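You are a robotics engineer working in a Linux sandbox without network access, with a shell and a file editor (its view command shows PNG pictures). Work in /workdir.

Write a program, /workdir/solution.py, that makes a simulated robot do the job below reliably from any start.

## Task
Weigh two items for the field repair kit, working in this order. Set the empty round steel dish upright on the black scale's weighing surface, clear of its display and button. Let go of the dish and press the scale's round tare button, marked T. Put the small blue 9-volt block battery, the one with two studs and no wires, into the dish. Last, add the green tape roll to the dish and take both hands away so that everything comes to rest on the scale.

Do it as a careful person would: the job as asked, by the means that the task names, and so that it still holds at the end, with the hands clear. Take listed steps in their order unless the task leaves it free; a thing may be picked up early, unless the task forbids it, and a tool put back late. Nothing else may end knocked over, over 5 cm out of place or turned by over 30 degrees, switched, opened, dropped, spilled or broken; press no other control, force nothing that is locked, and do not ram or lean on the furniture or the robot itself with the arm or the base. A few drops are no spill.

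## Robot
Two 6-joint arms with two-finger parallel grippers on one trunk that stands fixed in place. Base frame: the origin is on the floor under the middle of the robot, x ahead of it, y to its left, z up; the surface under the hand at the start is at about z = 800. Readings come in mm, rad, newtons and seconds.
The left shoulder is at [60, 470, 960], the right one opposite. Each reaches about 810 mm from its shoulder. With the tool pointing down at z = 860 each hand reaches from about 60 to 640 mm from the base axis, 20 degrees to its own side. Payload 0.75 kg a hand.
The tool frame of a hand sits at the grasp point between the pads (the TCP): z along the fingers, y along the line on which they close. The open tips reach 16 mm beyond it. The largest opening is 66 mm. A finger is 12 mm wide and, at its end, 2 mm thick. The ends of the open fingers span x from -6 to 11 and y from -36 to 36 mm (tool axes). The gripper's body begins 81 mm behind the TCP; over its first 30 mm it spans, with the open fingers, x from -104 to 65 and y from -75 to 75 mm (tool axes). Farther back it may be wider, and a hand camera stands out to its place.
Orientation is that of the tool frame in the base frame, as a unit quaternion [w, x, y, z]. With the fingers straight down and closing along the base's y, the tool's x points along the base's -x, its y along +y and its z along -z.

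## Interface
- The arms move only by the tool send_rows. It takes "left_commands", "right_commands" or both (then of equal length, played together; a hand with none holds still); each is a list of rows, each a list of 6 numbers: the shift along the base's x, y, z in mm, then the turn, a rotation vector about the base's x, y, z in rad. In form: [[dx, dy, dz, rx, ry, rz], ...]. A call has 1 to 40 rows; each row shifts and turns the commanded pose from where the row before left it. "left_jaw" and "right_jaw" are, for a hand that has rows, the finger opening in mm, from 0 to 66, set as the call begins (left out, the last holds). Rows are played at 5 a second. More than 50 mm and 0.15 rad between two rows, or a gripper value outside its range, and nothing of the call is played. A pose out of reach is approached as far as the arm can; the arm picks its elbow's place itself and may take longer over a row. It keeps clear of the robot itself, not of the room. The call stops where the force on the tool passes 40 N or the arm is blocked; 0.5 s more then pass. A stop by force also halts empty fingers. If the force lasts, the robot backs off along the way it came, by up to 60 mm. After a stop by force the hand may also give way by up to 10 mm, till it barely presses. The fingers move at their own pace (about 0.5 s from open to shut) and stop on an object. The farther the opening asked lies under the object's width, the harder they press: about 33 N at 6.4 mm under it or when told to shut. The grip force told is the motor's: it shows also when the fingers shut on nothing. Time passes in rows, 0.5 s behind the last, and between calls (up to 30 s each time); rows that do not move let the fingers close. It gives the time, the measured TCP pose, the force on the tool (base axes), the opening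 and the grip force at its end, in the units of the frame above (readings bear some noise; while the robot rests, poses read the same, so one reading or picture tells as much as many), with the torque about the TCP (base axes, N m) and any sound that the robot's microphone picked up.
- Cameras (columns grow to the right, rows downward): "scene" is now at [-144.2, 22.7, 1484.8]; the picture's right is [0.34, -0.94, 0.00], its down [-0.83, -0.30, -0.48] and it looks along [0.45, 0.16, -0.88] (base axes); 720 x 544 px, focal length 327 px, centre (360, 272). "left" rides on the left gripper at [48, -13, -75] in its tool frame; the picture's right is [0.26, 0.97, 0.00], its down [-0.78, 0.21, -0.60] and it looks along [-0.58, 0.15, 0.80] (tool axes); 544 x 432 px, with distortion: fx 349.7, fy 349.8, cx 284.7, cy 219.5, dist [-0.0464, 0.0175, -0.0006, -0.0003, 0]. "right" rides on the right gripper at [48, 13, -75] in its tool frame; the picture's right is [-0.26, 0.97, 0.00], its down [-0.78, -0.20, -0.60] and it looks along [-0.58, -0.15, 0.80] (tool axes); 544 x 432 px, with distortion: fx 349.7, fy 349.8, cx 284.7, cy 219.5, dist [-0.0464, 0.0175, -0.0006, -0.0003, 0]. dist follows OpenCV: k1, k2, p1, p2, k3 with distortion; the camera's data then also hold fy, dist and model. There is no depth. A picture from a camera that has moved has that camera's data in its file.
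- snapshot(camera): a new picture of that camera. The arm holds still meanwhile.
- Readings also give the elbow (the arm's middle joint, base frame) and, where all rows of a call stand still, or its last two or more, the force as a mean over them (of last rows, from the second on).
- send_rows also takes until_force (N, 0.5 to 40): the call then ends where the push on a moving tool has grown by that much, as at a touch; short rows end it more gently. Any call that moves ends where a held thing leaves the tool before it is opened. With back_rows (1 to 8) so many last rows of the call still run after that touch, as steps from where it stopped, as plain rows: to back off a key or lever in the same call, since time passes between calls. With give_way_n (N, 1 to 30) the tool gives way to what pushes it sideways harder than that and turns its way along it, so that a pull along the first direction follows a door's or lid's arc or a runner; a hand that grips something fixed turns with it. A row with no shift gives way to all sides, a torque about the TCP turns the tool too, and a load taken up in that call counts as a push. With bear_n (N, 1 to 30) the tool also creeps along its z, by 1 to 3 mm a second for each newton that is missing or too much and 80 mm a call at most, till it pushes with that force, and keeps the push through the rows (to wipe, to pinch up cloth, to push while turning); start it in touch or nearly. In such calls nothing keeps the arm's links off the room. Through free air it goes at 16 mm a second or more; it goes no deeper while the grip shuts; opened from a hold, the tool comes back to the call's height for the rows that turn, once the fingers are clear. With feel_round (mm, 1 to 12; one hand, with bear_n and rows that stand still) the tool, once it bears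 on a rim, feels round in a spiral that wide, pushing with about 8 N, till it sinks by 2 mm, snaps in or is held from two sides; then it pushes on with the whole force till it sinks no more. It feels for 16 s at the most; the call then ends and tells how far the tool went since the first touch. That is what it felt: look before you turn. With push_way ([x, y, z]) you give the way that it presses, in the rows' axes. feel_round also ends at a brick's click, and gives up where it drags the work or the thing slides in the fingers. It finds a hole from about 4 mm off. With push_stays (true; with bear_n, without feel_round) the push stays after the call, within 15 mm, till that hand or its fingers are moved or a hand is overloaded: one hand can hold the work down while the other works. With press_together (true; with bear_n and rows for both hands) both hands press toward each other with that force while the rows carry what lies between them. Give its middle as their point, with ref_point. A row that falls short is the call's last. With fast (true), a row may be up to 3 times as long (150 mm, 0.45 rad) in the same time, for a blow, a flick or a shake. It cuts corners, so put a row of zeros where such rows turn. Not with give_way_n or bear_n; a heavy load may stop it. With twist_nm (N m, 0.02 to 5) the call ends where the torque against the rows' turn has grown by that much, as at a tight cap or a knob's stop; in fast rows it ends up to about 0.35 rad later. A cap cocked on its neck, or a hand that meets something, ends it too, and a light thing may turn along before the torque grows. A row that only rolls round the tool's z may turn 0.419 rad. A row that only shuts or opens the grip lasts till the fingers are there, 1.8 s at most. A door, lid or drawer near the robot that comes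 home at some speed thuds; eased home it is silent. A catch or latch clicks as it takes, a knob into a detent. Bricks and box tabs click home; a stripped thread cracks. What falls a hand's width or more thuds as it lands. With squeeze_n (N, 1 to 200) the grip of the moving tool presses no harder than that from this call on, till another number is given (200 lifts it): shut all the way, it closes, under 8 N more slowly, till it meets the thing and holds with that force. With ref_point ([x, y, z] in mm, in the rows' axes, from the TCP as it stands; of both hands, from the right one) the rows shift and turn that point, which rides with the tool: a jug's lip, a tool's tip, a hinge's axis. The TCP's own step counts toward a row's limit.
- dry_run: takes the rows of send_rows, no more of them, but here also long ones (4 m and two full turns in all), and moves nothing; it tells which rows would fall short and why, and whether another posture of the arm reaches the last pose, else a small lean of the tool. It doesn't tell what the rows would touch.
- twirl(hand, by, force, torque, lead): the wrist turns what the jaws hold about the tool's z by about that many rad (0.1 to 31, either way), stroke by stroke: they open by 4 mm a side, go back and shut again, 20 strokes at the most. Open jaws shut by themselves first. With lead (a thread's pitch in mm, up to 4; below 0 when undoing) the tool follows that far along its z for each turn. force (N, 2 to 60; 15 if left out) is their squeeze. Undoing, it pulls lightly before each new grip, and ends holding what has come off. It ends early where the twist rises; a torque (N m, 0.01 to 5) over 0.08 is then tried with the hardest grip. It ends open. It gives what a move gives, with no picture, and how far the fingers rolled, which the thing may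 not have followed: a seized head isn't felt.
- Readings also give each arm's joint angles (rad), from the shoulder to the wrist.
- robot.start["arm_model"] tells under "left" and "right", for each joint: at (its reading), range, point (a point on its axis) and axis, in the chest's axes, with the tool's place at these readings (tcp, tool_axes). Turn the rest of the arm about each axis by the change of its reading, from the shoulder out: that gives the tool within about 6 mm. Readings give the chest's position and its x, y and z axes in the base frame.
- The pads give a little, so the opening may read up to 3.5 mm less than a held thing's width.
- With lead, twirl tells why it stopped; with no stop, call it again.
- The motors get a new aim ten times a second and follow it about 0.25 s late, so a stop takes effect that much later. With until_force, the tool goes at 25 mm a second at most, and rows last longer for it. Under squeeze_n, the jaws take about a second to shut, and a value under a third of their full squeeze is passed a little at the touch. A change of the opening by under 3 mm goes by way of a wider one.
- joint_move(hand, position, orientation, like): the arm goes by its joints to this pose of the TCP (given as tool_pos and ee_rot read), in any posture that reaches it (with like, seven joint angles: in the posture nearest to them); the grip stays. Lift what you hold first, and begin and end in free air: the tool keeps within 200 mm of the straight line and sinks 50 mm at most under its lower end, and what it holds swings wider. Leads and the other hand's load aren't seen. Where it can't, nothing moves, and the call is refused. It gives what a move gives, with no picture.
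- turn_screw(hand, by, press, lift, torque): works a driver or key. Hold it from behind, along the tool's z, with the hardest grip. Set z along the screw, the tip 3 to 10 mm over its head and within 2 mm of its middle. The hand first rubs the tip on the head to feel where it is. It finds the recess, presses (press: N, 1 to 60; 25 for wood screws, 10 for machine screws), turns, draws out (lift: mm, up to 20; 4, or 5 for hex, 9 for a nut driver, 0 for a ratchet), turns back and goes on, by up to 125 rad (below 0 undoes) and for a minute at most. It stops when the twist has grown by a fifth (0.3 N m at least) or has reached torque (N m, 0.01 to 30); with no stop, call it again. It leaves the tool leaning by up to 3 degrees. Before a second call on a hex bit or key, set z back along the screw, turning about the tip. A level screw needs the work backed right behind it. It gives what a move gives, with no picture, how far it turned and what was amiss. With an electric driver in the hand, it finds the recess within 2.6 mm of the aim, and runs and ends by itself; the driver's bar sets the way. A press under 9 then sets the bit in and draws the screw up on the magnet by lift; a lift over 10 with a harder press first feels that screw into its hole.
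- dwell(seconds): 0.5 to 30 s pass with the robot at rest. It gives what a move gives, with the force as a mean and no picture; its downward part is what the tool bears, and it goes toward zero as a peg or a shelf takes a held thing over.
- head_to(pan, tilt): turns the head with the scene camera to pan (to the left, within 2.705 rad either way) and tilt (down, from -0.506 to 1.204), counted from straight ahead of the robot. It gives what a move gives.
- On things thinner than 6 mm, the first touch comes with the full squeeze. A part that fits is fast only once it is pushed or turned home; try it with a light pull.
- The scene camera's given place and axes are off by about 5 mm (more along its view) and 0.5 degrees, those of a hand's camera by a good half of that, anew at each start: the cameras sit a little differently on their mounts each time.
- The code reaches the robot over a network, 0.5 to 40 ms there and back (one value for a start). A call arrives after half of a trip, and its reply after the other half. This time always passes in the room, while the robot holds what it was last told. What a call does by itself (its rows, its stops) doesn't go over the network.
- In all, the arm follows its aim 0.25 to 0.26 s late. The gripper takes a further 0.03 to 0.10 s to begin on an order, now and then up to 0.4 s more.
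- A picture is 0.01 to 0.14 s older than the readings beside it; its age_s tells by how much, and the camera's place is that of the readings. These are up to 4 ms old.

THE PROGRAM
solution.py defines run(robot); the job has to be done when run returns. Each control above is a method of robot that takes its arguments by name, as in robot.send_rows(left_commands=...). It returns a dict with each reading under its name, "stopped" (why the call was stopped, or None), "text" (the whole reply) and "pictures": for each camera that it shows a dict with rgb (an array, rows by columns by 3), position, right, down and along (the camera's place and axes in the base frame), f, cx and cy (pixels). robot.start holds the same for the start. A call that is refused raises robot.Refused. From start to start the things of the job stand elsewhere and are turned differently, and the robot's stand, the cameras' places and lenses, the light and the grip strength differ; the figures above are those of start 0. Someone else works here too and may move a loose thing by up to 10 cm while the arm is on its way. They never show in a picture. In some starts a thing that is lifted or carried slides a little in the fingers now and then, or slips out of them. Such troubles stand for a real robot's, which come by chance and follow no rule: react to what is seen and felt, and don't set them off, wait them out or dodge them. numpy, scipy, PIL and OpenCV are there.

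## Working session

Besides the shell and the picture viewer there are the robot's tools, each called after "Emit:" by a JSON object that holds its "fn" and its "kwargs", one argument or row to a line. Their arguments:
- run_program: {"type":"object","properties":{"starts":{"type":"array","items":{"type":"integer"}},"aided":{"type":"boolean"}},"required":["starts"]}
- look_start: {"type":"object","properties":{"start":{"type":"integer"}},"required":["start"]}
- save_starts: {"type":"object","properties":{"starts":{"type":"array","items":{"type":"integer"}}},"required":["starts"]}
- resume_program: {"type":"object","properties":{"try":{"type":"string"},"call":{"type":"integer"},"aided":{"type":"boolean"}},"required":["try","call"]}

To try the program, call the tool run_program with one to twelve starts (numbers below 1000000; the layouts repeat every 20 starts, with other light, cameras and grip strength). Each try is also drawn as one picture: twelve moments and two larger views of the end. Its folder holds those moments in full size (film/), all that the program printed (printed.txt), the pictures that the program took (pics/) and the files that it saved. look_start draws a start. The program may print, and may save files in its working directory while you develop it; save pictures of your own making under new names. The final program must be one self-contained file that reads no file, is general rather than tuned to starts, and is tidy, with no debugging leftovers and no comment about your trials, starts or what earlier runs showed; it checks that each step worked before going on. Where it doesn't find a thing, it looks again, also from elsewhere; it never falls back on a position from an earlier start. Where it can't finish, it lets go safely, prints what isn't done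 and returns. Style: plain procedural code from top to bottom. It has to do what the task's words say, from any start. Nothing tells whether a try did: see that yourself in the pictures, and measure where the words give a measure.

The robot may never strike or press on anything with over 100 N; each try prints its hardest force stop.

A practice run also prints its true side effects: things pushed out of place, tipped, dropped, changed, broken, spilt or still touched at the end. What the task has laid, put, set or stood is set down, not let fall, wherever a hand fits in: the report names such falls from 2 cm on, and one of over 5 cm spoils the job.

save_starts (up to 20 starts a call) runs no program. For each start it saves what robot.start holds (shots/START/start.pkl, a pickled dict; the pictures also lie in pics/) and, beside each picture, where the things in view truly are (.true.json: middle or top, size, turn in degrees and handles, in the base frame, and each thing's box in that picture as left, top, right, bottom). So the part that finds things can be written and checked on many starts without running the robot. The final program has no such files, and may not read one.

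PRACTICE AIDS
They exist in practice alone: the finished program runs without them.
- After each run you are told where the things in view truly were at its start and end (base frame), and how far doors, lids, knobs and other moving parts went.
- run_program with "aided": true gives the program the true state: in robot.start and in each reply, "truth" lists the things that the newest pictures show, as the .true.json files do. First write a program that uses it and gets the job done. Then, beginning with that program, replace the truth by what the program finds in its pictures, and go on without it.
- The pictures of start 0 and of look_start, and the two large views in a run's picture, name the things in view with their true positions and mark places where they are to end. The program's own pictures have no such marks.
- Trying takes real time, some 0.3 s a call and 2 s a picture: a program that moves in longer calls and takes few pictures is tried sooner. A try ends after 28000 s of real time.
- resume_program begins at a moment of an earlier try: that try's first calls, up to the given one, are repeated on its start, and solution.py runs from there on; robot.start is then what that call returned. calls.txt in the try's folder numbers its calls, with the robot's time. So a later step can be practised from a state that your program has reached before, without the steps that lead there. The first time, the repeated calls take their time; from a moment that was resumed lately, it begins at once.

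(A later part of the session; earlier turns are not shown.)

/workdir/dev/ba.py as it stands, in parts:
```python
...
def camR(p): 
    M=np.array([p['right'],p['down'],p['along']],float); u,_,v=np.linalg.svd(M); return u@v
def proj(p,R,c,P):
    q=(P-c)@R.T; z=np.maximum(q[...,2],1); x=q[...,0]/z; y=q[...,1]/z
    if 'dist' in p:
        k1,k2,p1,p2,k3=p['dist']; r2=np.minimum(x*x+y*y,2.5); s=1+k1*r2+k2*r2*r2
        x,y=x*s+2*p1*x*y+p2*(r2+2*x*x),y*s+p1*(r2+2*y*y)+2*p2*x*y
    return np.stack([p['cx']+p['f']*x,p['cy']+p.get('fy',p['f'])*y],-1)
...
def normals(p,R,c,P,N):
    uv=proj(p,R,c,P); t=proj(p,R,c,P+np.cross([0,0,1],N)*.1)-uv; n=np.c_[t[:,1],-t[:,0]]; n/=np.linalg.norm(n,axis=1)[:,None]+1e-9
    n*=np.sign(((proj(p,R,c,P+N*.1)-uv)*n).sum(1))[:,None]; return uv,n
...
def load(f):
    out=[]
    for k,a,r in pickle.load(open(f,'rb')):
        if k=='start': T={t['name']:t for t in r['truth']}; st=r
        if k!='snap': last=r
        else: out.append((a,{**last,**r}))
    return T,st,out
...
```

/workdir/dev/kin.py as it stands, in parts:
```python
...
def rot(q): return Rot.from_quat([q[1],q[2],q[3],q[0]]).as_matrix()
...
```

View /tmp/a.png

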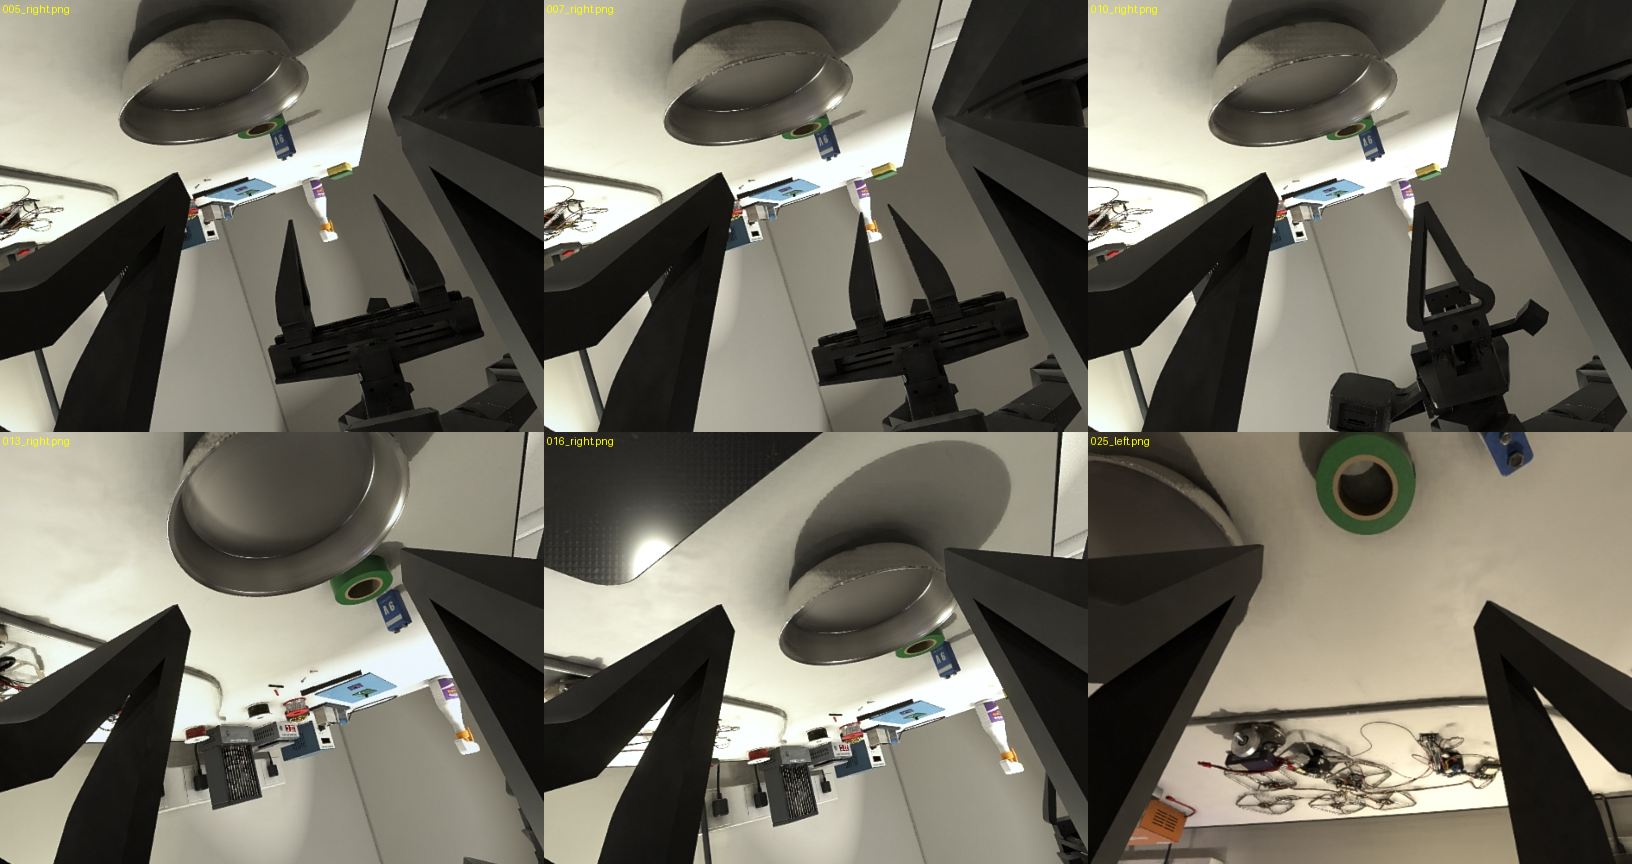

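```bash
cd /workdir; cat > /tmp/f.py <<'EOF'
import sys; sys.path.insert(0,'dev')
from ba import *
from kin import rot
T,st,S=load('runs/003_start0/log.pkl')
out=[]
for k,axis,off in ((0,0,0),(2,1,-33)):
    h,r=S[k]; p=r['pictures'][h]; R=rot(r['left_ee_rot']); t=np.array(r['left_tool_pos'])
    a,z=np.meshgrid(np.arange(-130,130,1/3),np.arange(-150,50,1/3))
    P=np.stack([a*0+off,a,z] if axis==0 else [a,a*0+off,z],-1)
    uv=proj(p,camR(p),p['position'],P@R.T+t).astype('f4')
    im=cv2.remap(p['rgb'],uv[...,0],uv[...,1],cv2.INTER_CUBIC); im=(255*(im/255.)**.5).astype('u1')
    for g in range(0,780,30): im[:,g]=im[:,g]*.8+(np.array([50,0,0]) if (g-390)%150==0 else 0)
    for g in range(0,600,30): im[g]=im[g]*.8+(np.array([50,0,0]) if (g-450)%150==0 else 0)
    out.append(im)
cv2.imwrite('/tmp/a.png',np.hstack(out)[...,::-1])
EOF
python3 /tmp/f.py
```

```text
(no output)
```

View /tmp/a.png

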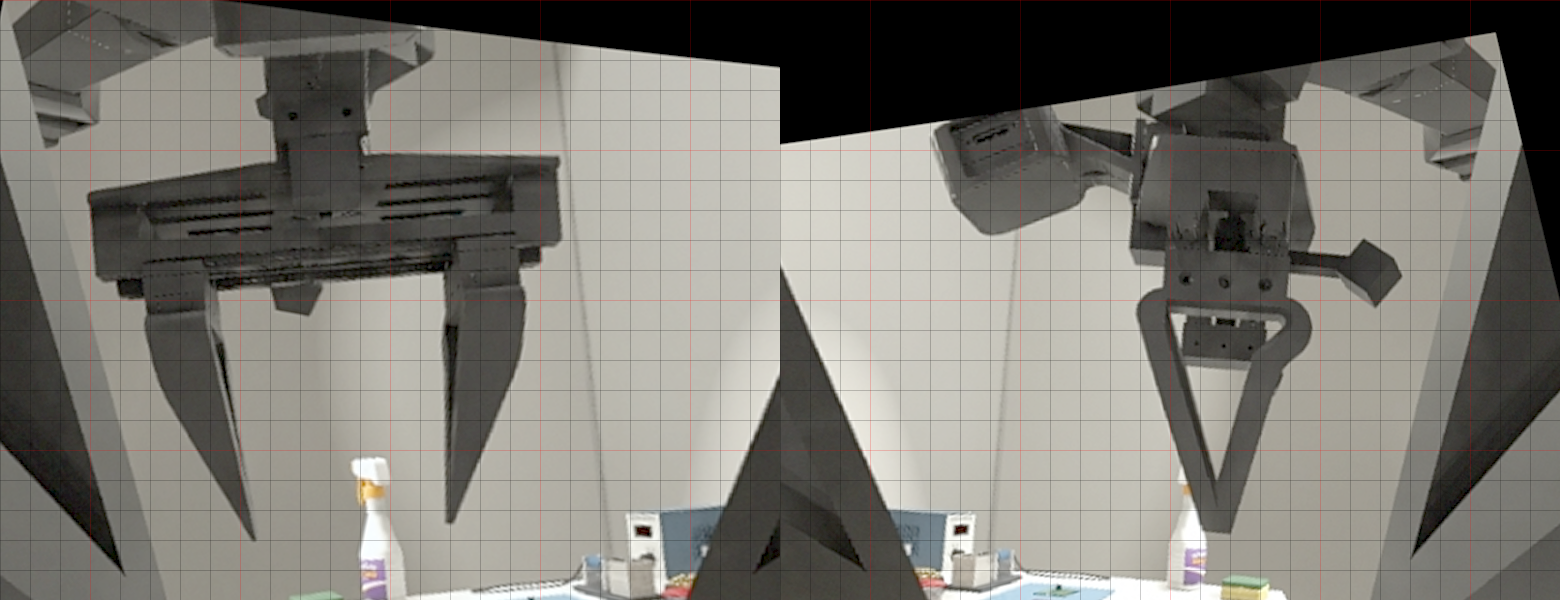

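```bash
cd /workdir; cat > dev/p1_shapes.py <<'EOF'
"""Weigh a block battery and a tape roll in a steel dish on a tared scale.

The scene camera finds the things, and the hand cameras measure them from close by, by fitting
their known outlines. Each such look also tells how far that hand is from where its motors say.
Lengths are in mm and angles in rad. A pose is a pair (position, rotation matrix).
"""
from itertools import product
from types import SimpleNamespace

import cv2
import numpy as np
from scipy.ndimage import map_coordinates
from scipy.spatial.transform import Rotation

BENCH = 800.0
UP = np.array([0.0, 0.0, 1.0])
HANDS = ("left", "right")
SHOULDER = {"left": np.array([60.0, 470.0, 960.0]), "right": np.array([60.0, -470.0, 960.0])}
WRIST, TIP, OPEN = 200.0, 16.0, 66.0

# Half sizes, and places in a thing's own frame, which sits at its middle.
HALF = {"scale": (110.0, 85.0, 9.0), "dish": (74.2, 74.2, 21.0),
        "battery": (13.1, 8.6, 22.5), "tape": (30.9, 30.9, 9.5)}
PAN, BUTTON = np.array([18.0, 0.0, 9.0]), np.array([-86.0, -55.0, 12.0])
DISPLAY, DISPLAY_HALF = np.array([-86.0, 0.0, 9.5]), (12.5, 31.0)
DISH_FLOOR, DISH_FOOT, DISH_SHEET = 64.0, 67.0, 2.0
TAPE_HOLE, TAPE_CORE = 17.0, 20.6
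GREY, GREEN, BLUE = 0, 1, 2


# ---------------------------------------------------------------- geometry

def turn(vector):
    return Rotation.from_rotvec(vector).as_matrix()


def turn_of(matrix):
    return Rotation.from_matrix(matrix).as_rotvec()


def unit(vector):
    return vector / (np.linalg.norm(vector, axis=-1, keepdims=True) + 1e-12)


def wrap(angle):
    return (angle + np.pi) % (2 * np.pi) - np.pi


def azimuth(vector):
    return np.arctan2(vector[1], vector[0])


def chain(outer, inner):
    return outer[0] + outer[1] @ inner[0], outer[1] @ inner[1]


def inverse(pose):
    return -pose[1].T @ pose[0], pose[1].T


def apply(pose, points):
    return points @ pose[1].T + pose[0]


def raised(pose, height):
    return pose[0] + height * UP, pose[1]


def circle(radius, z):
    angles = np.linspace(0, 2 * np.pi, 72, endpoint=False)
    return np.c_[radius * np.cos(angles), radius * np.sin(angles), np.full(72, z)]


def rectangle(half, corner, z):
    points = circle(corner, z)
    points[:, :2] += np.where(points[:, :2] >= 0, 1, -1) * (np.array(half[:2]) - corner)
    return points


def new_thing(kind, pose, half=None):
    return SimpleNamespace(kind=kind, pose=pose, half=np.array(HALF[kind] if half is None else half))


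def moved(thing, pose):
    return new_thing(thing.kind, pose, thing.half)


def faces(thing):
    """The edges of a thing's top and bottom faces, in its own frame."""
    half = thing.half
    if thing.kind == "dish":
        return circle(half[0], half[2] - 1), circle(DISH_FOOT, 2 - half[2])
    if thing.kind == "tape":
        return circle(half[0], half[2]), circle(half[0], -half[2])
    corner = 20.0 if thing.kind == "scale" else 2.5
    return rectangle(half, corner, half[2]), rectangle(half, corner, -half[2])


def body(thing):
    return apply(thing.pose, np.vstack(faces(thing)))


def finger(side, opening):
    """Points on one finger, in the tool frame."""
    points = []
    for back in (0, 8, 16, 26, 36, 48, 70):
        for x, y in product((-1, 0, 1), (0.09 * back, 2 + min(0.48 * back, 24))):
            points.append([x * (5.5 + 0.3 * back), side * (opening / 2 + y), TIP - back])
    return np.array(points)


EOF
cat > dev/p2_vision.py <<'EOF'
# ---------------------------------------------------------------- pictures

def make_view(picture, pose=None):
    """A picture with its camera, its grey, green and blue signals and the part that is free to use."""
    rgb = cv2.GaussianBlur(picture["rgb"].astype(np.float32), (0, 0), 0.6)
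    pale = rgb[rgb.sum(2) >= np.median(rgb.sum(2))]
    tint = np.median(pale / (pale.mean(1, keepdims=True) + 1), axis=0)
    red, green, blue = np.moveaxis(rgb / tint, 2, 0)
    grey = (red + green + blue) / 3
    axes = np.array([picture["right"], picture["down"], picture["along"]], float).T
    return SimpleNamespace(
        pose=pose or (np.array(picture["position"], float), turn(turn_of(axes))),
        focal=np.array([picture["f"], picture.get("fy", picture["f"])]),
        centre=np.array([picture["cx"], picture["cy"]]),
        bend=np.array(picture.get("dist", np.zeros(5)), float),
        signals=np.array([grey, 2 * green - red - blue, 2 * blue - red - green]),
        redness=2 * red - green - blue,
        light=cv2.GaussianBlur(grey, (0, 0), 6) + 12,
        free=np.pad(np.ones(np.subtract(grey.shape, 8), np.uint8), 4))


def project(view, points):
    local = apply(inverse(view.pose), points)
    x, y = np.moveaxis(local[..., :2] / np.maximum(local[..., 2:], 1.0), -1, 0)
    k1, k2, p1, p2 = view.bend[:4]
    r2 = np.minimum(x * x + y * y, 2.0)
    gain = 1 + k1 * r2 + k2 * r2 * r2
    bent = np.stack([x * gain + 2 * p1 * x * y + p2 * (r2 + 2 * x * x),
                     y * gain + 2 * p2 * x * y + p1 * (r2 + 2 * y * y)], -1)
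    return view.centre + view.focal * bent


def sample(image, pixels):
    return map_coordinates(image, [pixels[..., 1], pixels[..., 0]], order=1, mode="nearest")


def silhouette(view, points, margin):
    """The pixels that a convex body covers, and a margin round them."""
    ahead = points[apply(inverse(view.pose), points)[:, 2] > 3]
    mask = np.zeros_like(view.free)
    if len(ahead) > 2:
        hull = cv2.convexHull(np.clip(project(view, ahead), -4000, 4000).astype(np.int32))
        cv2.fillConvexPoly(mask, hull, 1)
        cv2.polylines(mask, [hull], True, 1, 2 * margin + 1)
    return mask


def contours(thing, eye):
    """Convex point sets whose outlines show: (points, signal, +1 if it is higher inside or 0, count)."""
    top, bottom = faces(thing)
    whole = np.vstack([top, bottom])
    near = np.linalg.norm(eye) < 450
    if thing.kind == "scale":
        return [(whole, GREY, -1, 110), (rectangle(DISPLAY_HALF, 0.5, 0) + DISPLAY, GREY, 1, 50)]
    if thing.kind == "dish":
        return [(top, GREY, 0, 110), (circle(DISH_FLOOR, DISH_SHEET - thing.half[2]), GREY, 0, 50)]
    if thing.kind == "tape":
        z = np.copysign(thing.half[2], eye[2])
        return [(circle(thing.half[0], z) if near else whole, GREEN, 1, 60),
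                (circle(TAPE_CORE, z), GREEN, -1, 50)]
    return [(top if near else whole, BLUE, 1, 60)]


def trace(view, thing):
    """Points along a thing's outlines as a view shows them, with their outward normals in the picture."""
    eye = apply(inverse(thing.pose), view.pose[0])
    sight = unit(-eye)
    across = unit(np.cross(sight, [0.6, 0.8, 0.01]))
    frame = np.array([across, np.cross(sight, across), sight])
    parts = []
    for points, signal, sign, count in contours(thing, eye):
        rays = (points - eye) @ frame.T
        flat = 1000 * rays[:, :2] / np.maximum(rays[:, 2:], 1.0)
        loop = cv2.convexHull(flat.astype(np.float32), returnPoints=False)[:, 0]
        loop = np.r_[loop, loop[0]]
        length = np.r_[0, np.cumsum(np.linalg.norm(np.diff(flat[loop], axis=0), axis=1))]
        stops = (np.arange(count) + np.array([[0.3], [0.5]])) * length[-1] / count
        here, further = np.stack([np.interp(stops, length, axis) for axis in points[loop].T], -1)
        if thing.kind == "dish":
            at_rim = here + (eye - here) * ((thing.half[2] - here[:, 2:]) / max(eye[2] - here[0, 2], 1))
            shown = (here[:, 2] > 0) | (np.hypot(*at_rim[:, :2].T) < thing.half[0] - 4)
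            here, further = here[shown], further[shown]
        parts.append((here, further, np.full(len(here), signal), np.full(len(here), sign)))
    here, further, signal, sign = (np.concatenate(part) for part in zip(*parts))
    here, further = apply(thing.pose, here), apply(thing.pose, further)
    tangent = unit(project(view, further) - project(view, here))
    return SimpleNamespace(points=here, normals=tangent[:, ::-1] * [1, -1], signal=signal, sign=sign)


def slopes(view, blur):
    """The gradients of a view's signals, relative to the light there."""
    soft = np.array([cv2.GaussianBlur(signal, (0, 0), blur) for signal in view.signals])
    return np.stack(np.gradient(soft, axis=(2, 1)), -1) * (2.5 * blur / view.light[..., None])


def match(view, gradients, thing, shifts):
    """How well the picture shows the thing's outlines at each of these shifts, from 0 to 1."""
    outline = trace(view, thing)
    scores = []
    for block in np.array_split(shifts, len(shifts) // 2000 + 1):
        pixels = np.rint(project(view, outline.points + block[:, None])).astype(int)
        u, v = np.moveaxis(np.clip(pixels, 0, np.subtract(view.free.shape[::-1], 1)), -1, 0)
        slope = gradients[outline.signal, v, u]
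        fall = -(slope * outline.normals).sum(-1)
        aslant = np.abs((slope * outline.normals[:, ::-1] * [1, -1]).sum(-1))
        strength = np.where(outline.sign == 0, np.abs(fall), fall * outline.sign) - aslant
        strength = np.maximum(strength, 0)
        free = view.free[v, u]
        worth = strength / (strength + np.where(outline.sign == 0, 0.08, 0.25))
        scores.append((worth * free).sum(1) / (0.8 * free.sum(1) + 0.2 * len(outline.sign)))
    return np.concatenate(scores)


def find_edges(view, outline, window, free):
    """For each outline point, the nearest clear edge along its normal and the trust it deserves."""
    pixels = project(view, outline.points)
    steps = np.arange(-window - 1, window + 1.01, 0.25)
    lines = pixels[:, None] + steps[:, None] * outline.normals[:, None]
    values = np.zeros(lines.shape[:2])
    for signal in np.unique(outline.signal):
        values[outline.signal == signal] = sample(view.signals[signal], lines[outline.signal == signal])
    fall = (values[:, :-8] - values[:, 8:]) / sample(view.light, pixels)[:, None]
    strength = np.where(outline.sign[:, None] == 0, np.abs(fall), fall * outline.sign[:, None])
    best = np.argmax(strength * np.exp(-0.3 * (steps[4:-4] / window) ** 2), axis=1)
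    rows = np.arange(len(best))
    trust = np.clip((strength[rows, best] - 0.03) / np.where(outline.sign == 0, 0.07, 0.15), 0, 1)
    trust *= (best > 0) & (best < strength.shape[1] - 1)
    shown = sample(free, pixels) > 0.5
    return lines[rows, best + 4], trust * shown, shown


def shifted(pose, change):
    return pose[0] + change[:3], turn(change[3:]) @ pose[1]


def fit(view, thing, spread, start, free, windows=(6, 4, 3, 2, 2)):
    """Draw the thing's outlines onto the picture's edges. Its pose may change by about `spread`."""
    change = np.array(start, float)
    for window in windows:
        guess = moved(thing, shifted(thing.pose, change))
        outline = trace(view, guess)
        edges, trust, shown = find_edges(view, outline, window, free)
        local = apply(inverse(guess.pose), outline.points)

        def misses(trial):
            pixels = project(view, apply(shifted(thing.pose, trial), local))
            return ((pixels - edges) * outline.normals).sum(1)

        for _ in range(3):
            miss = misses(change)
            slope = np.array([misses(change + step) - miss for step in 1e-4 * np.eye(6)]).T * 1e4
            weight = trust / (1 + (miss / (0.3 * window)) ** 2)
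            stiffness = slope.T @ (slope * weight[:, None]) + np.diag(spread ** -2.0)
            change -= np.linalg.solve(stiffness, slope.T @ (weight * miss) + change / spread ** 2)
    found = moved(thing, shifted(thing.pose, change))
    found.shown = shown.mean()
    found.quality = (trust * (np.abs(misses(change)) < 1.3)).sum() / max(shown.sum(), 1)
    found.doubt = np.sqrt(np.diag(np.linalg.inv(stiffness)))
    return found


def grid(reach, step, heights=(0.0,)):
    line = np.arange(-reach, reach + 0.01, step)
    return np.array(list(product(line, line, heights)))


EOF
cat > dev/lib.py <<'EOF'
import glob,pickle,json,sys
exec(''.join(open(f).read() for f in sorted(glob.glob('/workdir/dev/p[0-9]_*.py'))))
np.set_printoptions(suppress=True,precision=1,linewidth=200)
NAMES={'scale':'parts scale','dish':'parts dish','battery':'block battery','tape':'insulating tape'}
def true_things(T):
    if isinstance(T,list): T={t['name']:t for t in T}
    out={}
    for k,n in NAMES.items():
        if n not in T:
            if k=='scale' and 'parts scale pan' in T: out[k]=new_thing(k,(np.array(T['parts scale pan']['top'])-PAN,np.eye(3)))
            continue
        t=T[n]; p=np.array(t['centre'],float); p[2]=t['foot_top_z'][0]+HALF[k][2]
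        out[k]=new_thing(k,(p,turn(UP*np.radians(t['yaw']+(90 if k=='scale' else 0)))))
    return out
def rot(q): return Rotation.from_quat([q[1],q[2],q[3],q[0]]).as_matrix()
def load(f):
    out=[]
    for k,a,r in pickle.load(open(f,'rb')):
        if k=='start': T={t['name']:t for t in r['truth']}
        if k!='snap': last=r
        else: out.append((a,{**last,**r}))
    return true_things(T),out
def draw(im,view,thing,col=(255,0,0),s=1):
    for u in project(view,trace(view,thing).points):
        if abs(u).max()<2000: cv2.circle(im,tuple(np.round((u+.5)*s-.5).astype(int).tolist()),1,col,-1)
def sheet(ims,cols,out='/tmp/a.png',sc=1):
    ims=[cv2.resize(i,None,fx=sc,fy=sc,interpolation=cv2.INTER_AREA) for i in ims]
    while len(ims)%cols: ims.append(ims[0]*0)
    cv2.imwrite(out,np.vstack([np.hstack(ims[i:i+cols]) for i in range(0,len(ims),cols)])[...,::-1])
EOF
cat > /tmp/t.py <<'EOF'
exec(open('/workdir/dev/lib.py').read())
ims=[]
for run,sel in (('002',[3,8,13,15,16,19,26,27,29]),('003',[3,4,0])):
  T,S=load(f'runs/{run}_start0/log.pkl')
  for i in sel:
    h,r=S[i]; p=r['pictures'][h]; v=make_view(p); tool=(np.array(r[h+'_tool_pos']),rot(r[h+'_ee_rot']))
    for s in (-1,1): v.free&=1-silhouette(v,apply(tool,finger(s,66)),8)
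    G=slopes(v,2.5); im=cv2.resize(p['rgb'],None,fx=1,fy=1); im[v.free==0]=im[v.free==0]//2+np.array([0,0,60],'u1')
    for k,t in T.items():
        sh=grid(30,2.5,(-8,0,8)); sc=match(v,G,t,sh); j=sc.argmax()
        if sc[j]<.25: continue
        f=fit(v,t,np.array([20,20,10,.05,.05,.1]),np.r_[sh[j],0,0,0],v.free)
        print(run,i,h,k,'sc %.2f q %.2f shown %.2f'%(sc[j],f.quality,f.shown),f.pose[0]-t.pose[0],np.degrees(turn_of(f.pose[1]@t.pose[1].T)),'sd',f.doubt[:3],np.degrees(f.doubt[3:]))
        draw(im,v,f)
    ims.append(im)
sheet(ims,4,sc=.75)
EOF
time python3 /tmp/t.py
```

```text
002 3 left dish sc 0.31 q 0.67 shown 0.11 [-37.    6.6   0.6] [ 0.4 -0.9 -0.3] sd [3.5 6.6 9.3] [2.8 2.8 4.1]
002 3 left battery sc 0.58 q 0.93 shown 0.72 [-4.6 -6.2 -3.2] [0.1 3.5 3.6] sd [0.8 1.6 1.9] [2.1 1.6 0.7]
002 3 left tape sc 0.64 q 1.00 shown 1.00 [-0.3 -5.1 -2.2] [-0.9  0.3  1.9] sd [0.2 0.1 0.5] [0.9 0.9 3.9]
002 8 left dish sc 0.25 q 0.82 shown 0.08 [-17.    6.9  -3.3] [-0.6 -0.2  0.3] sd [4.6 7.8 9.2] [2.8 2.8 4.9]
002 8 left battery sc 0.68 q 1.00 shown 1.00 [ 1.8 -5.  -6.4] [-0.7  0.5  1.9] sd [1.3 0.9 2. ] [2.3 2.4 0.9]
002 8 left tape sc 0.64 q 0.99 shown 0.81 [ 4.  -4.9 -0.1] [-1.2 -0.   0.6] sd [0.4 0.5 1. ] [0.9 1.1 4.6]
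002 13 left scale sc 0.48 q 0.76 shown 0.37 [  4.7 -17.   -4.8] [ 7.1 -5.   5. ] sd [0.3 0.9 1.1] [1.2 0.7 0.6]
002 13 left dish sc 0.65 q 0.89 shown 0.63 [-3.  -8.6  2. ] [-1.2 -4.9 -1.7] sd [0.3 0.2 0.5] [0.6 0.8 3.2]
002 15 left scale sc 0.34 q 0.81 shown 0.16 [  4.7 -16.    4.5] [-0.9 -0.5  2.3] sd [5.7 7.1 7.4] [2.3 1.9 1.8]
002 15 left dish sc 0.66 q 0.81 shown 0.55 [-1.8 -5.5 -0.2] [-2.7  0.2 -0.9] sd [0.3 0.2 0.2] [0.5 0.6 2.4]
002 16 left scale sc 0.38 q 0.83 shown 0.21 [  6.8 -19.4   6.5] [-0.5 -0.8  3. ] sd [7.3 8.5 7.2] [2.1 1.6 2. ]
002 16 left dish sc 0.71 q 0.72 shown 0.68 [ 0.1 -8.6  2.9] [ 0.4  0.8 -0.9] sd [0.2 0.2 0.3] [0.3 0.4 2.9]
002 19 right scale sc 0.47 q 1.00 shown 0.42 [ 7.6  6.  -7.3] [-0.5 -2.2  3.9] sd [0.7 0.3 0.7] [0.7 0.8 0.3]
002 19 right dish sc 0.39 q 0.94 shown 0.13 [-11.6   3.7   0.9] [ 0.7 -0.7 -0.4] sd [3.6 8.2 8.7] [2.3 2.6 4.9]
002 26 right scale sc 0.50 q 0.96 shown 0.79 [ 0.8 13.  -3.9] [-0.4 -3.2  4.5] sd [0.1 0.2 0.4] [0.4 0.2 0.1]
002 26 right dish sc 0.64 q 0.83 shown 0.50 [-32.  -10.8  13.8] [-1.7 -3.3 -0.5] sd [2.6 4.4 3. ] [0.4 0.5 4.7]
002 27 right scale sc 0.41 q 0.91 shown 0.64 [-2.1 13.7 -3.5] [-0.4 -2.8  4.8] sd [0.2 0.2 0.4] [0.3 0.2 0.2]
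002 27 right dish sc 0.66 q 0.92 shown 0.48 [-32.5  -4.4   8.3] [-0.9 -1.8  0.1] sd [2.  3.5 1.8] [0.3 0.4 4.6]
002 29 right scale sc 0.44 q 0.62 shown 0.82 [-1.4  6.6  0.9] [ 0.  -0.7  4.3] sd [0.1 0.3 0.5] [0.6 0.3 0.2]
002 29 right dish sc 0.66 q 0.91 shown 1.00 [-22.    9.8   0.8] [ 0.6 -2.9  1. ] sd [0.4 1.2 0.7] [0.2 0.2 4.1]
002 29 right battery sc 0.35 q 1.00 shown 0.25 [-38.3   5.3   0.4] [0.  0.2 1.7] sd [ 1.6 14.8  6.3] [2.8 2.5 5.1]
002 29 right tape sc 0.43 q 0.80 shown 1.00 [-33.   19.1  -4.8] [ 0.4 -1.9  0. ] sd [0.7 5.3 2.3] [0.7 0.8 5.6]
003 3 right dish sc 0.59 q 0.81 shown 0.81 [-1.   5.7 -0.5] [-0.7 -4.3  2.1] sd [0.2 0.3 0.3] [0.2 0.2 2.7]
003 3 right battery sc 0.41 q 0.87 shown 0.70 [-14.3  -8.3  -5.9] [ 0.9 -1.   2.1] sd [ 1.8 15.7  5.5] [1.6 2.2 4.7]
003 3 right tape sc 0.61 q 0.99 shown 0.93 [-9.5  6.5 -5.5] [-0.6 -4.   0.5] sd [0.7 4.1 2. ] [0.6 0.6 5.5]
003 4 right dish sc 0.57 q 0.74 shown 0.81 [-19.1 -10.3   7.7] [-1.8 -3.   1. ] sd [0.8 1.5 0.8] [0.2 0.2 4.1]
003 4 right battery sc 0.39 q 0.74 shown 1.00 [-21.1  34.1 -16. ] [-1.5 -2.8  0.5] sd [0.7 6.9 2. ] [2.7 1.2 5.4]
003 4 right tape sc 0.35 q 1.00 shown 1.00 [-18.7   8.2  -6.1] [-1.3 -4.5  0.7] sd [0.8 5.6 1.9] [0.6 0.6 5.6]
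003 0 right dish sc 0.52 q 0.77 shown 1.00 [-1.1  9.7 -6.4] [-0.5 -5.1  1.8] sd [0.5 1.3 0.5] [0.2 0.2 4. ]
003 0 right battery sc 0.35 q 0.59 shown 1.00 [-13.1  11.9  -9.5] [ 0.4 -2.8  0.1] sd [1.  9.7 3.1] [2.8 1.5 5.3]
real	0m7.669s
user	0m6.629s
sys	0m0.861s
```

View /tmp/a.png

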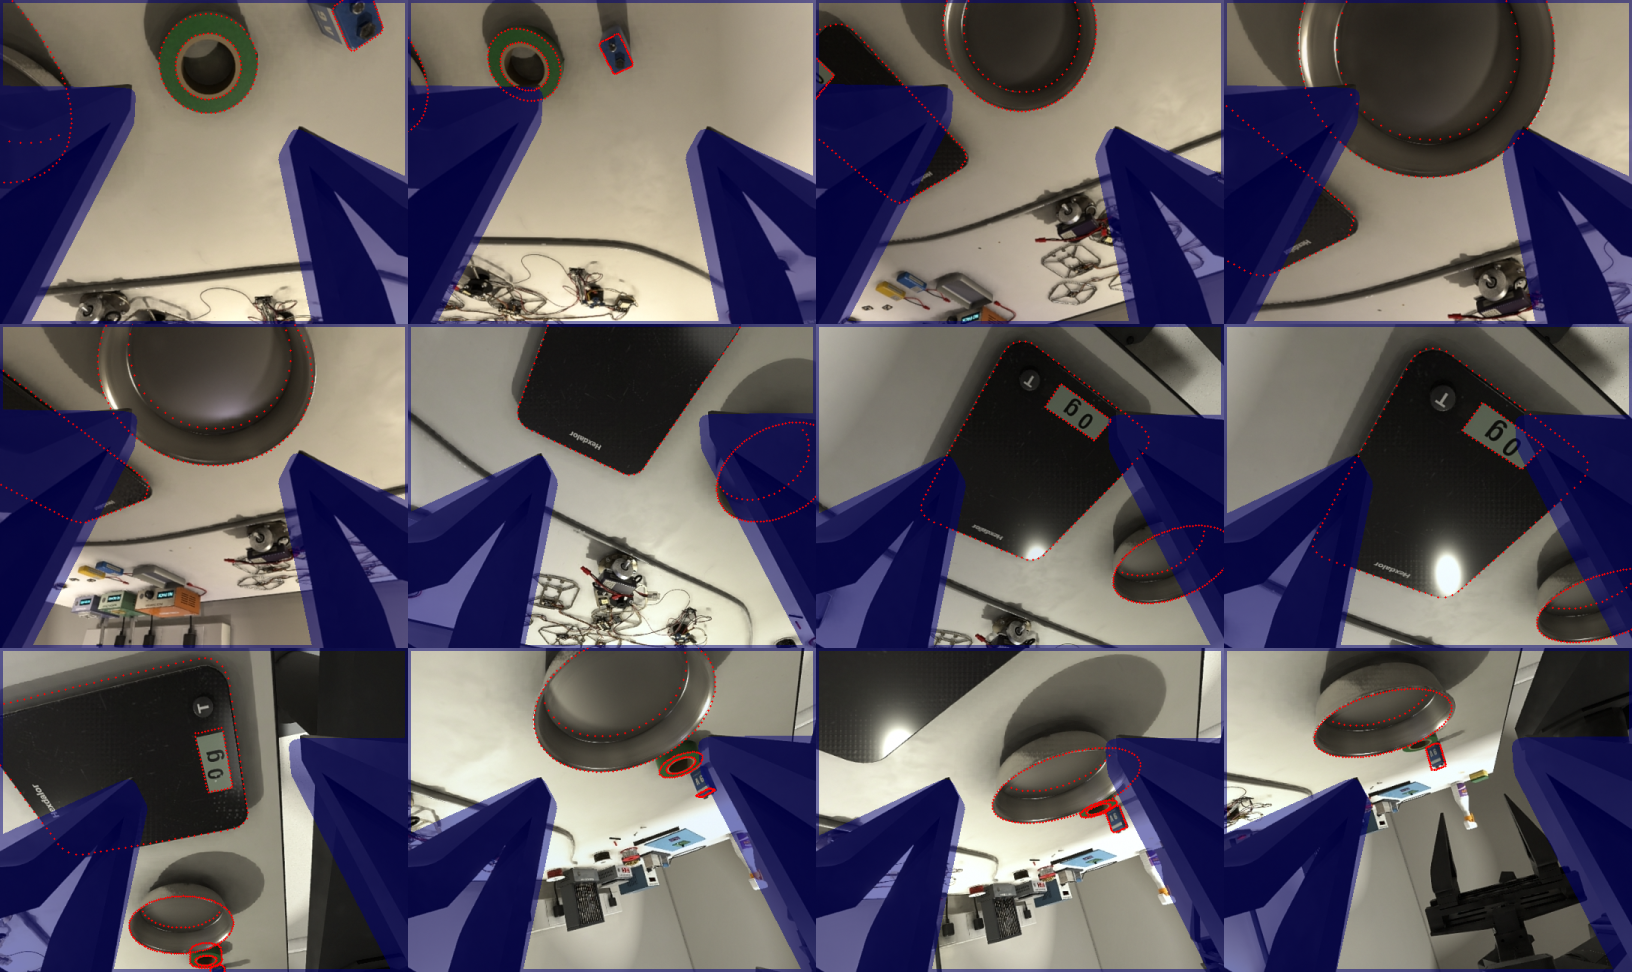

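```bash
cd /workdir; cat > /tmp/t.py <<'EOF'
exec(open('/workdir/dev/lib.py').read())
old=contours
def contours(thing,eye):
    c=old(thing,eye)
    if thing.kind=='dish': return c[:1]
    if thing.kind=='scale': return [(faces(thing)[0],)+c[0][1:],c[1]]
    return c
rows=[]
for run,i,tl in (('002',14,[-1,0,0]),('002',16,[-2,0,0]),('002',17,[-2,0,0]),('002',18,[-1,0,0]),('003',3,[0,-4,0])):
    T,S=load(f'runs/{run}_start0/log.pkl')
    h,r=S[i]; p=r['pictures'][h]; v=make_view(p); tool=(np.array(r[h+'_tool_pos']),rot(r[h+'_ee_rot']))
    for s in (-1,1): v.free&=1-silhouette(v,apply(tool,finger(s,66)),12)
    G=slopes(v,2.5); t=T['dish']; t.pose=(t.pose[0],turn(np.radians(tl)))
    sh=grid(30,2.5,(-8,0,8)); sc=match(v,G,t,sh); j=sc.argmax()
    f=fit(v,t,np.array([20,20,10,.015,.015,.1]),np.r_[sh[j],0,0,0],v.free); print(f.quality,f.pose[0]-t.pose[0],np.degrees(turn_of(f.pose[1])))
    a,rr=np.meshgrid(np.linspace(0,2*np.pi,800),np.arange(50,80,.2))
    row=[]
    for z in (-19,20):
        uv=project(v,apply(f.pose,np.stack([rr*np.cos(a),rr*np.sin(a),a*0+z],-1))).astype('f4')
        im=cv2.remap(p['rgb'],uv[...,0],uv[...,1],cv2.INTER_CUBIC); im=np.clip(im*1.6,0,255).astype('u1'); im[::25,::6]=[255,0,0]; row.append(im)
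    rows.append(np.hstack(row))
T,S=load('runs/002_start0/log.pkl')
a=S[29][1]['pictures']['right']['rgb'][0:260,0:400]; b=S[18][1]['pictures']['left']['rgb'][170:430,0:400]
rows.append(np.hstack([(255*(cv2.resize(q,None,fx=2,fy=2,interpolation=cv2.INTER_CUBIC)/255.)**.5).astype('u1') for q in (a,b)]))
cv2.imwrite('/tmp/a.png',np.vstack(rows)[...,::-1])
EOF
time python3 /tmp/t.py
```

```text
1.0 [-2.6 -7.5  0.5] [-1.5  0.  -0.1]
0.9682539682539683 [-1.4 -6.6  2.8] [-2.1 -0.1  2.5]
1.0 [-2.8 -8.   1.2] [-2.   0.2  1.4]
0.9909985191174726 [-1.6 -6.6  0.4] [-0.9 -0.2 -0.4]
0.8928571428571429 [-1.   5.8 -0.6] [-0.5 -4.4 -0.7]
real	0m2.447s
user	0m2.312s
sys	0m0.346s
```

View /tmp/a.png

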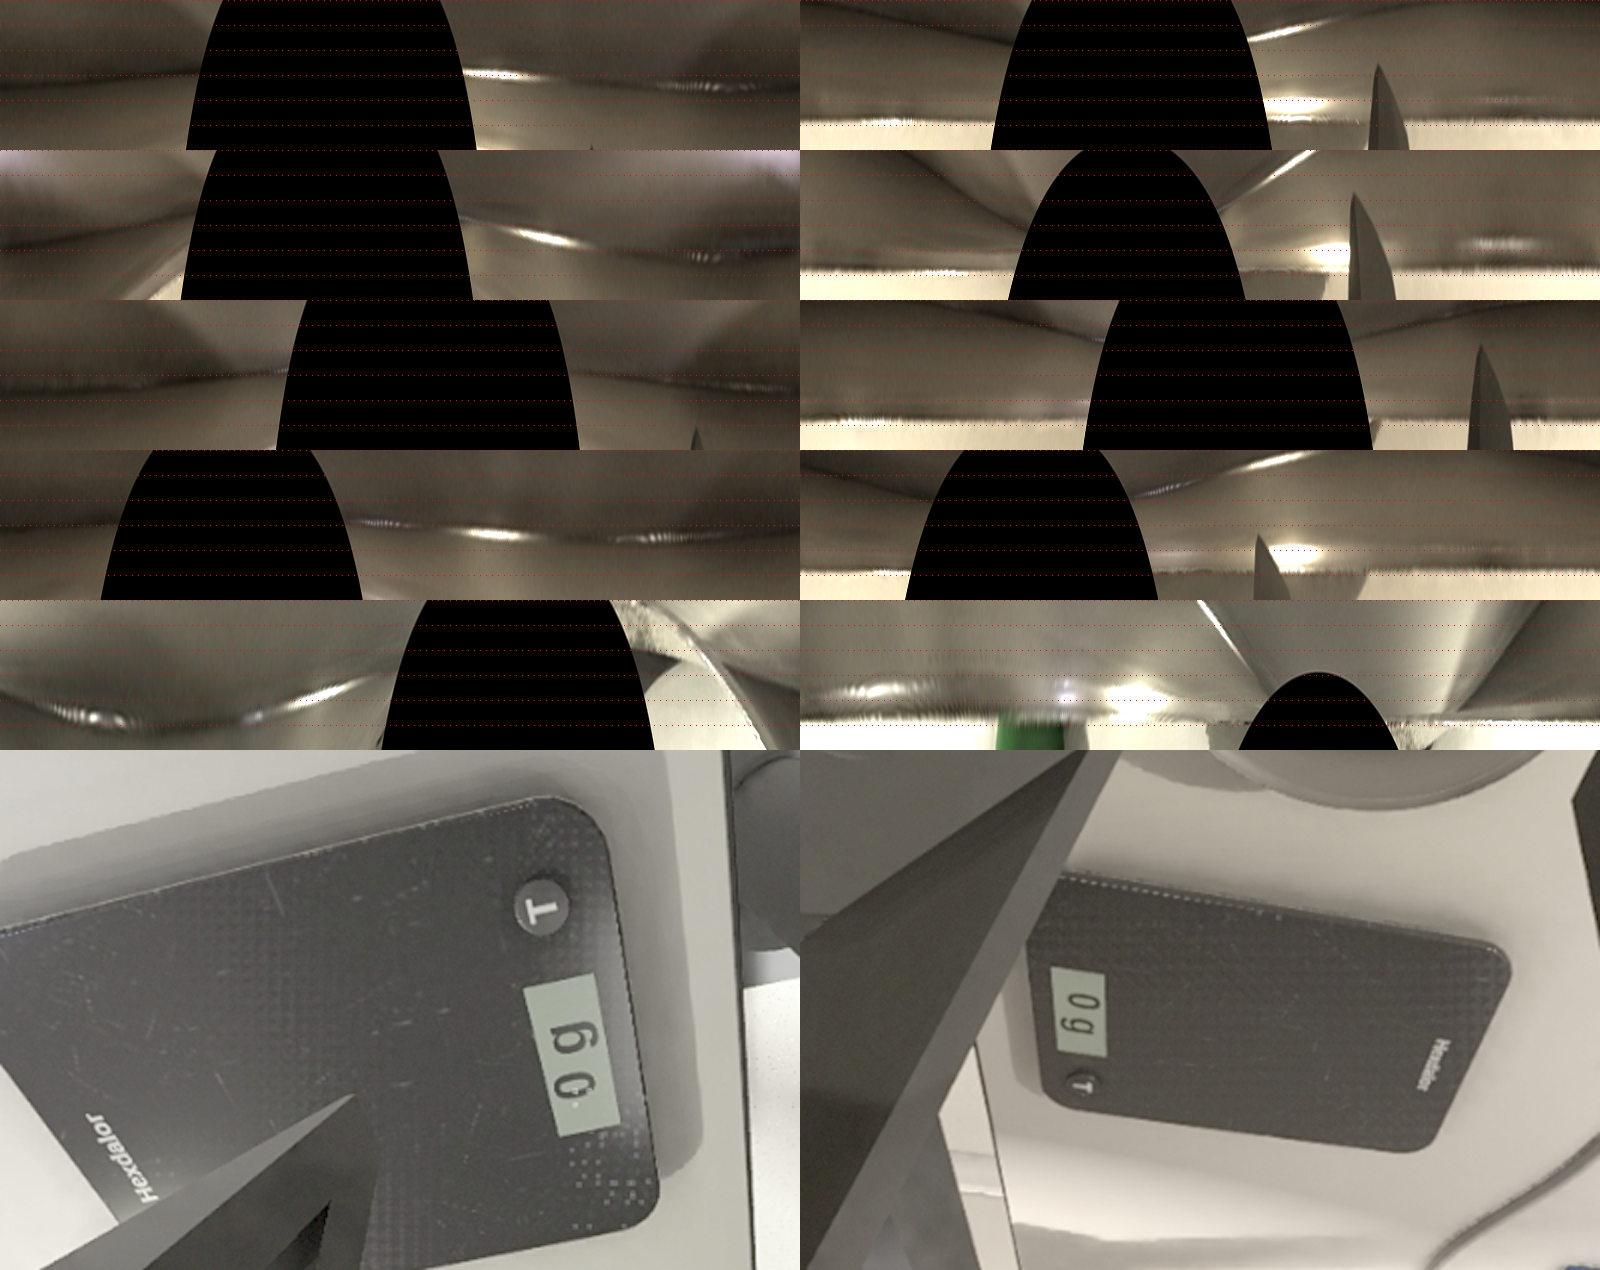

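```bash
cd /workdir; cat > /tmp/t.py <<'EOF'
exec(open('/workdir/dev/lib.py').read())
from scipy.optimize import least_squares
HALF['hand']=(33,33,33)
g=np.array([5,0.3,5,0.3,0.09,2,0.48,16.])
def segs(g,o):
    out=[]
    for side in (-1,1):
        s=np.linspace(2,32,16)
        a=np.c_[-g[0]-g[1]*s,side*(o/2+g[4]*s),g[7]-s]
        b=np.c_[g[2]+g[3]*s,side*(o/2+g[5]+g[6]*s),g[7]-s]
        t=np.linspace(.2,.8,8); c=np.c_[-g[0]+(g[0]+g[2])*t,side*o/2+0*t,g[7]+0*t]
        out+=[a,b,c]
    return out
D=[]
for i in range(20):
    st=pickle.load(open(f'shots/{i}/start.pkl','rb'))
    for h in HANDS:
        p=st['pictures'][h]; v=make_view(p); tool=(np.array(st[h+'_tool_pos']),rot(st[h+'_ee_rot']))
        v.pose=chain(inverse(tool),v.pose); D.append([v,st[h+'_gripper_width'],None,h,p])
def outline(v,g,o,d):
    S=segs(g,o); N=[]
    for k,s in enumerate(S):
        u=project(v,s+d); t=unit(u[-1]-u[0]); n=np.array([t[1],-t[0]]); side=-1 if k<3 else 1
        c=project(v,np.array([0,side*(o/2+5),0.])+d)
        N.append(np.tile(n*np.sign(n@(u.mean(0)-c)),(len(s),1)))
    P=np.vstack(S)+d
    return SimpleNamespace(points=P,normals=np.vstack(N),signal=np.zeros(len(P),int),sign=-np.ones(len(P)))
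for d in D:
    v,o=d[:2]; G=slopes(v,2.5); trace=lambda v,t:outline(v,g,o,0); sh=grid(6,.6,np.arange(-6,6.1,1.5)); d[2]=sh[match(v,G,None,sh).argmax()]
for w in (7,6,5,4,3,2,2):
    E=[]
    for v,o,d,h,p in D:
        ol=outline(v,g,o,d); e,t,s=find_edges(v,ol,w,v.free); E.append((e,ol.normals,t))
    def res(z):
        X=z[8:].reshape(-1,3)
        return np.concatenate([((project(v,np.vstack(segs(z[:8],o))+x)-e)*n).sum(1)*t for (v,o,_,_,_),x,(e,n,t) in zip(D,X,E)]+[X.ravel()/3,[(z[4]-.09)*30]])
    r=least_squares(res,np.r_[g,np.ravel([d[2] for d in D])],loss='cauchy',x_scale='jac',max_nfev=6); g=r.x[:8]
    for d,x in zip(D,r.x[8:].reshape(-1,3)): d[2]=x
    print(np.round(g,3).tolist(),np.median(abs(r.fun)))
X=np.array([d[2] for d in D]); print(X.T, X.std(0), X[::2].mean(0),X[1::2].mean(0))
ims=[]
for v,o,d,h,p in D[:4]:
    im=cv2.resize(p['rgb'],None,fx=2,fy=2)
    for u in project(v,outline(v,g,o,d).points): cv2.circle(im,tuple(np.round(u*2+.5).astype(int).tolist()),1,(255,0,0),-1)
    ims.append(im[150:600,150:950])
sheet(ims,2)
EOF
time python3 /tmp/t.py
```

```text
[3.856, 0.325, 4.834, 0.224, 0.079, 2.981, 0.289, 17.793] 0.35957777462731755
[3.849, 0.325, 4.886, 0.243, 0.08, 3.09, 0.341, 17.79] 0.6325341139668113
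[3.864, 0.324, 4.901, 0.238, 0.08, 3.176, 0.332, 17.598] 0.3657254273283568
[4.207, 0.355, 5.344, 0.208, 0.097, 2.912, 0.411, 17.303] 0.2269792774858861
[2.153, 0.358, 7.485, 0.202, 0.099, 2.795, 0.426, 17.649] 0.2301904515764796
[2.159, 0.359, 7.513, 0.2, 0.099, 2.735, 0.433, 17.624] 0.23503014727278942
[2.152, 0.359, 7.526, 0.2, 0.099, 2.698, 0.433, 17.625] 0.24226611421108954
[[ 1.3 -0.2  1.7  1.3 -0.7 -0.3  1.2  0.1 -4.4 -0.8  2.2  4.5 -4.7 -1.3  2.   5.   0.8 -0.3 -0.6  0.3  0.9 -1.2 -2.4  4.2  2.6  2.2 -4.1 -3.3 -1.6 -3.  -5.3  2.1 -1.4  2.5 -3.  -2.3  1.8 -0.2 -2.8
   5.4]
 [ 0.1  0.7 -2.2  3.7  1.7  0.2 -1.3 -0.7 -0.7 -2.  -1.2 -1.7  4.2 -0.   2.2 -0.1 -1.8 -1.9  2.6  5.1 -2.3  0.6 -2.  -0.1 -0.1 -0.1 -0.6 -0.9 -0.5 -1.4  1.9 -0.3 -1.9  0.3  1.3 -1.8  1.4  0.3 -1.3
   1.6]
 [ 0.6  1.4 -2.5 -1.7  1.5  6.  -3.8 -4.2  1.4 -0.5 -0.7  0.8  3.4 -3.1  0.1 -6.8 -4.3 -0.3 -2.4  2.  -2.6  5.2  1.1  0.3 -2.9 -0.  -0.2  3.   1.6  2.9  3.2  3.8 -1.8  1.4 -1.9  3.9 -1.7 -0.1 -0.4
  -1.3]] [2.6 1.8 2.7] [-0.8 -0.  -0.6] [0.7 0.1 0.6]
real	1m22.854s
user	1m24.998s
sys	0m0.947s
```

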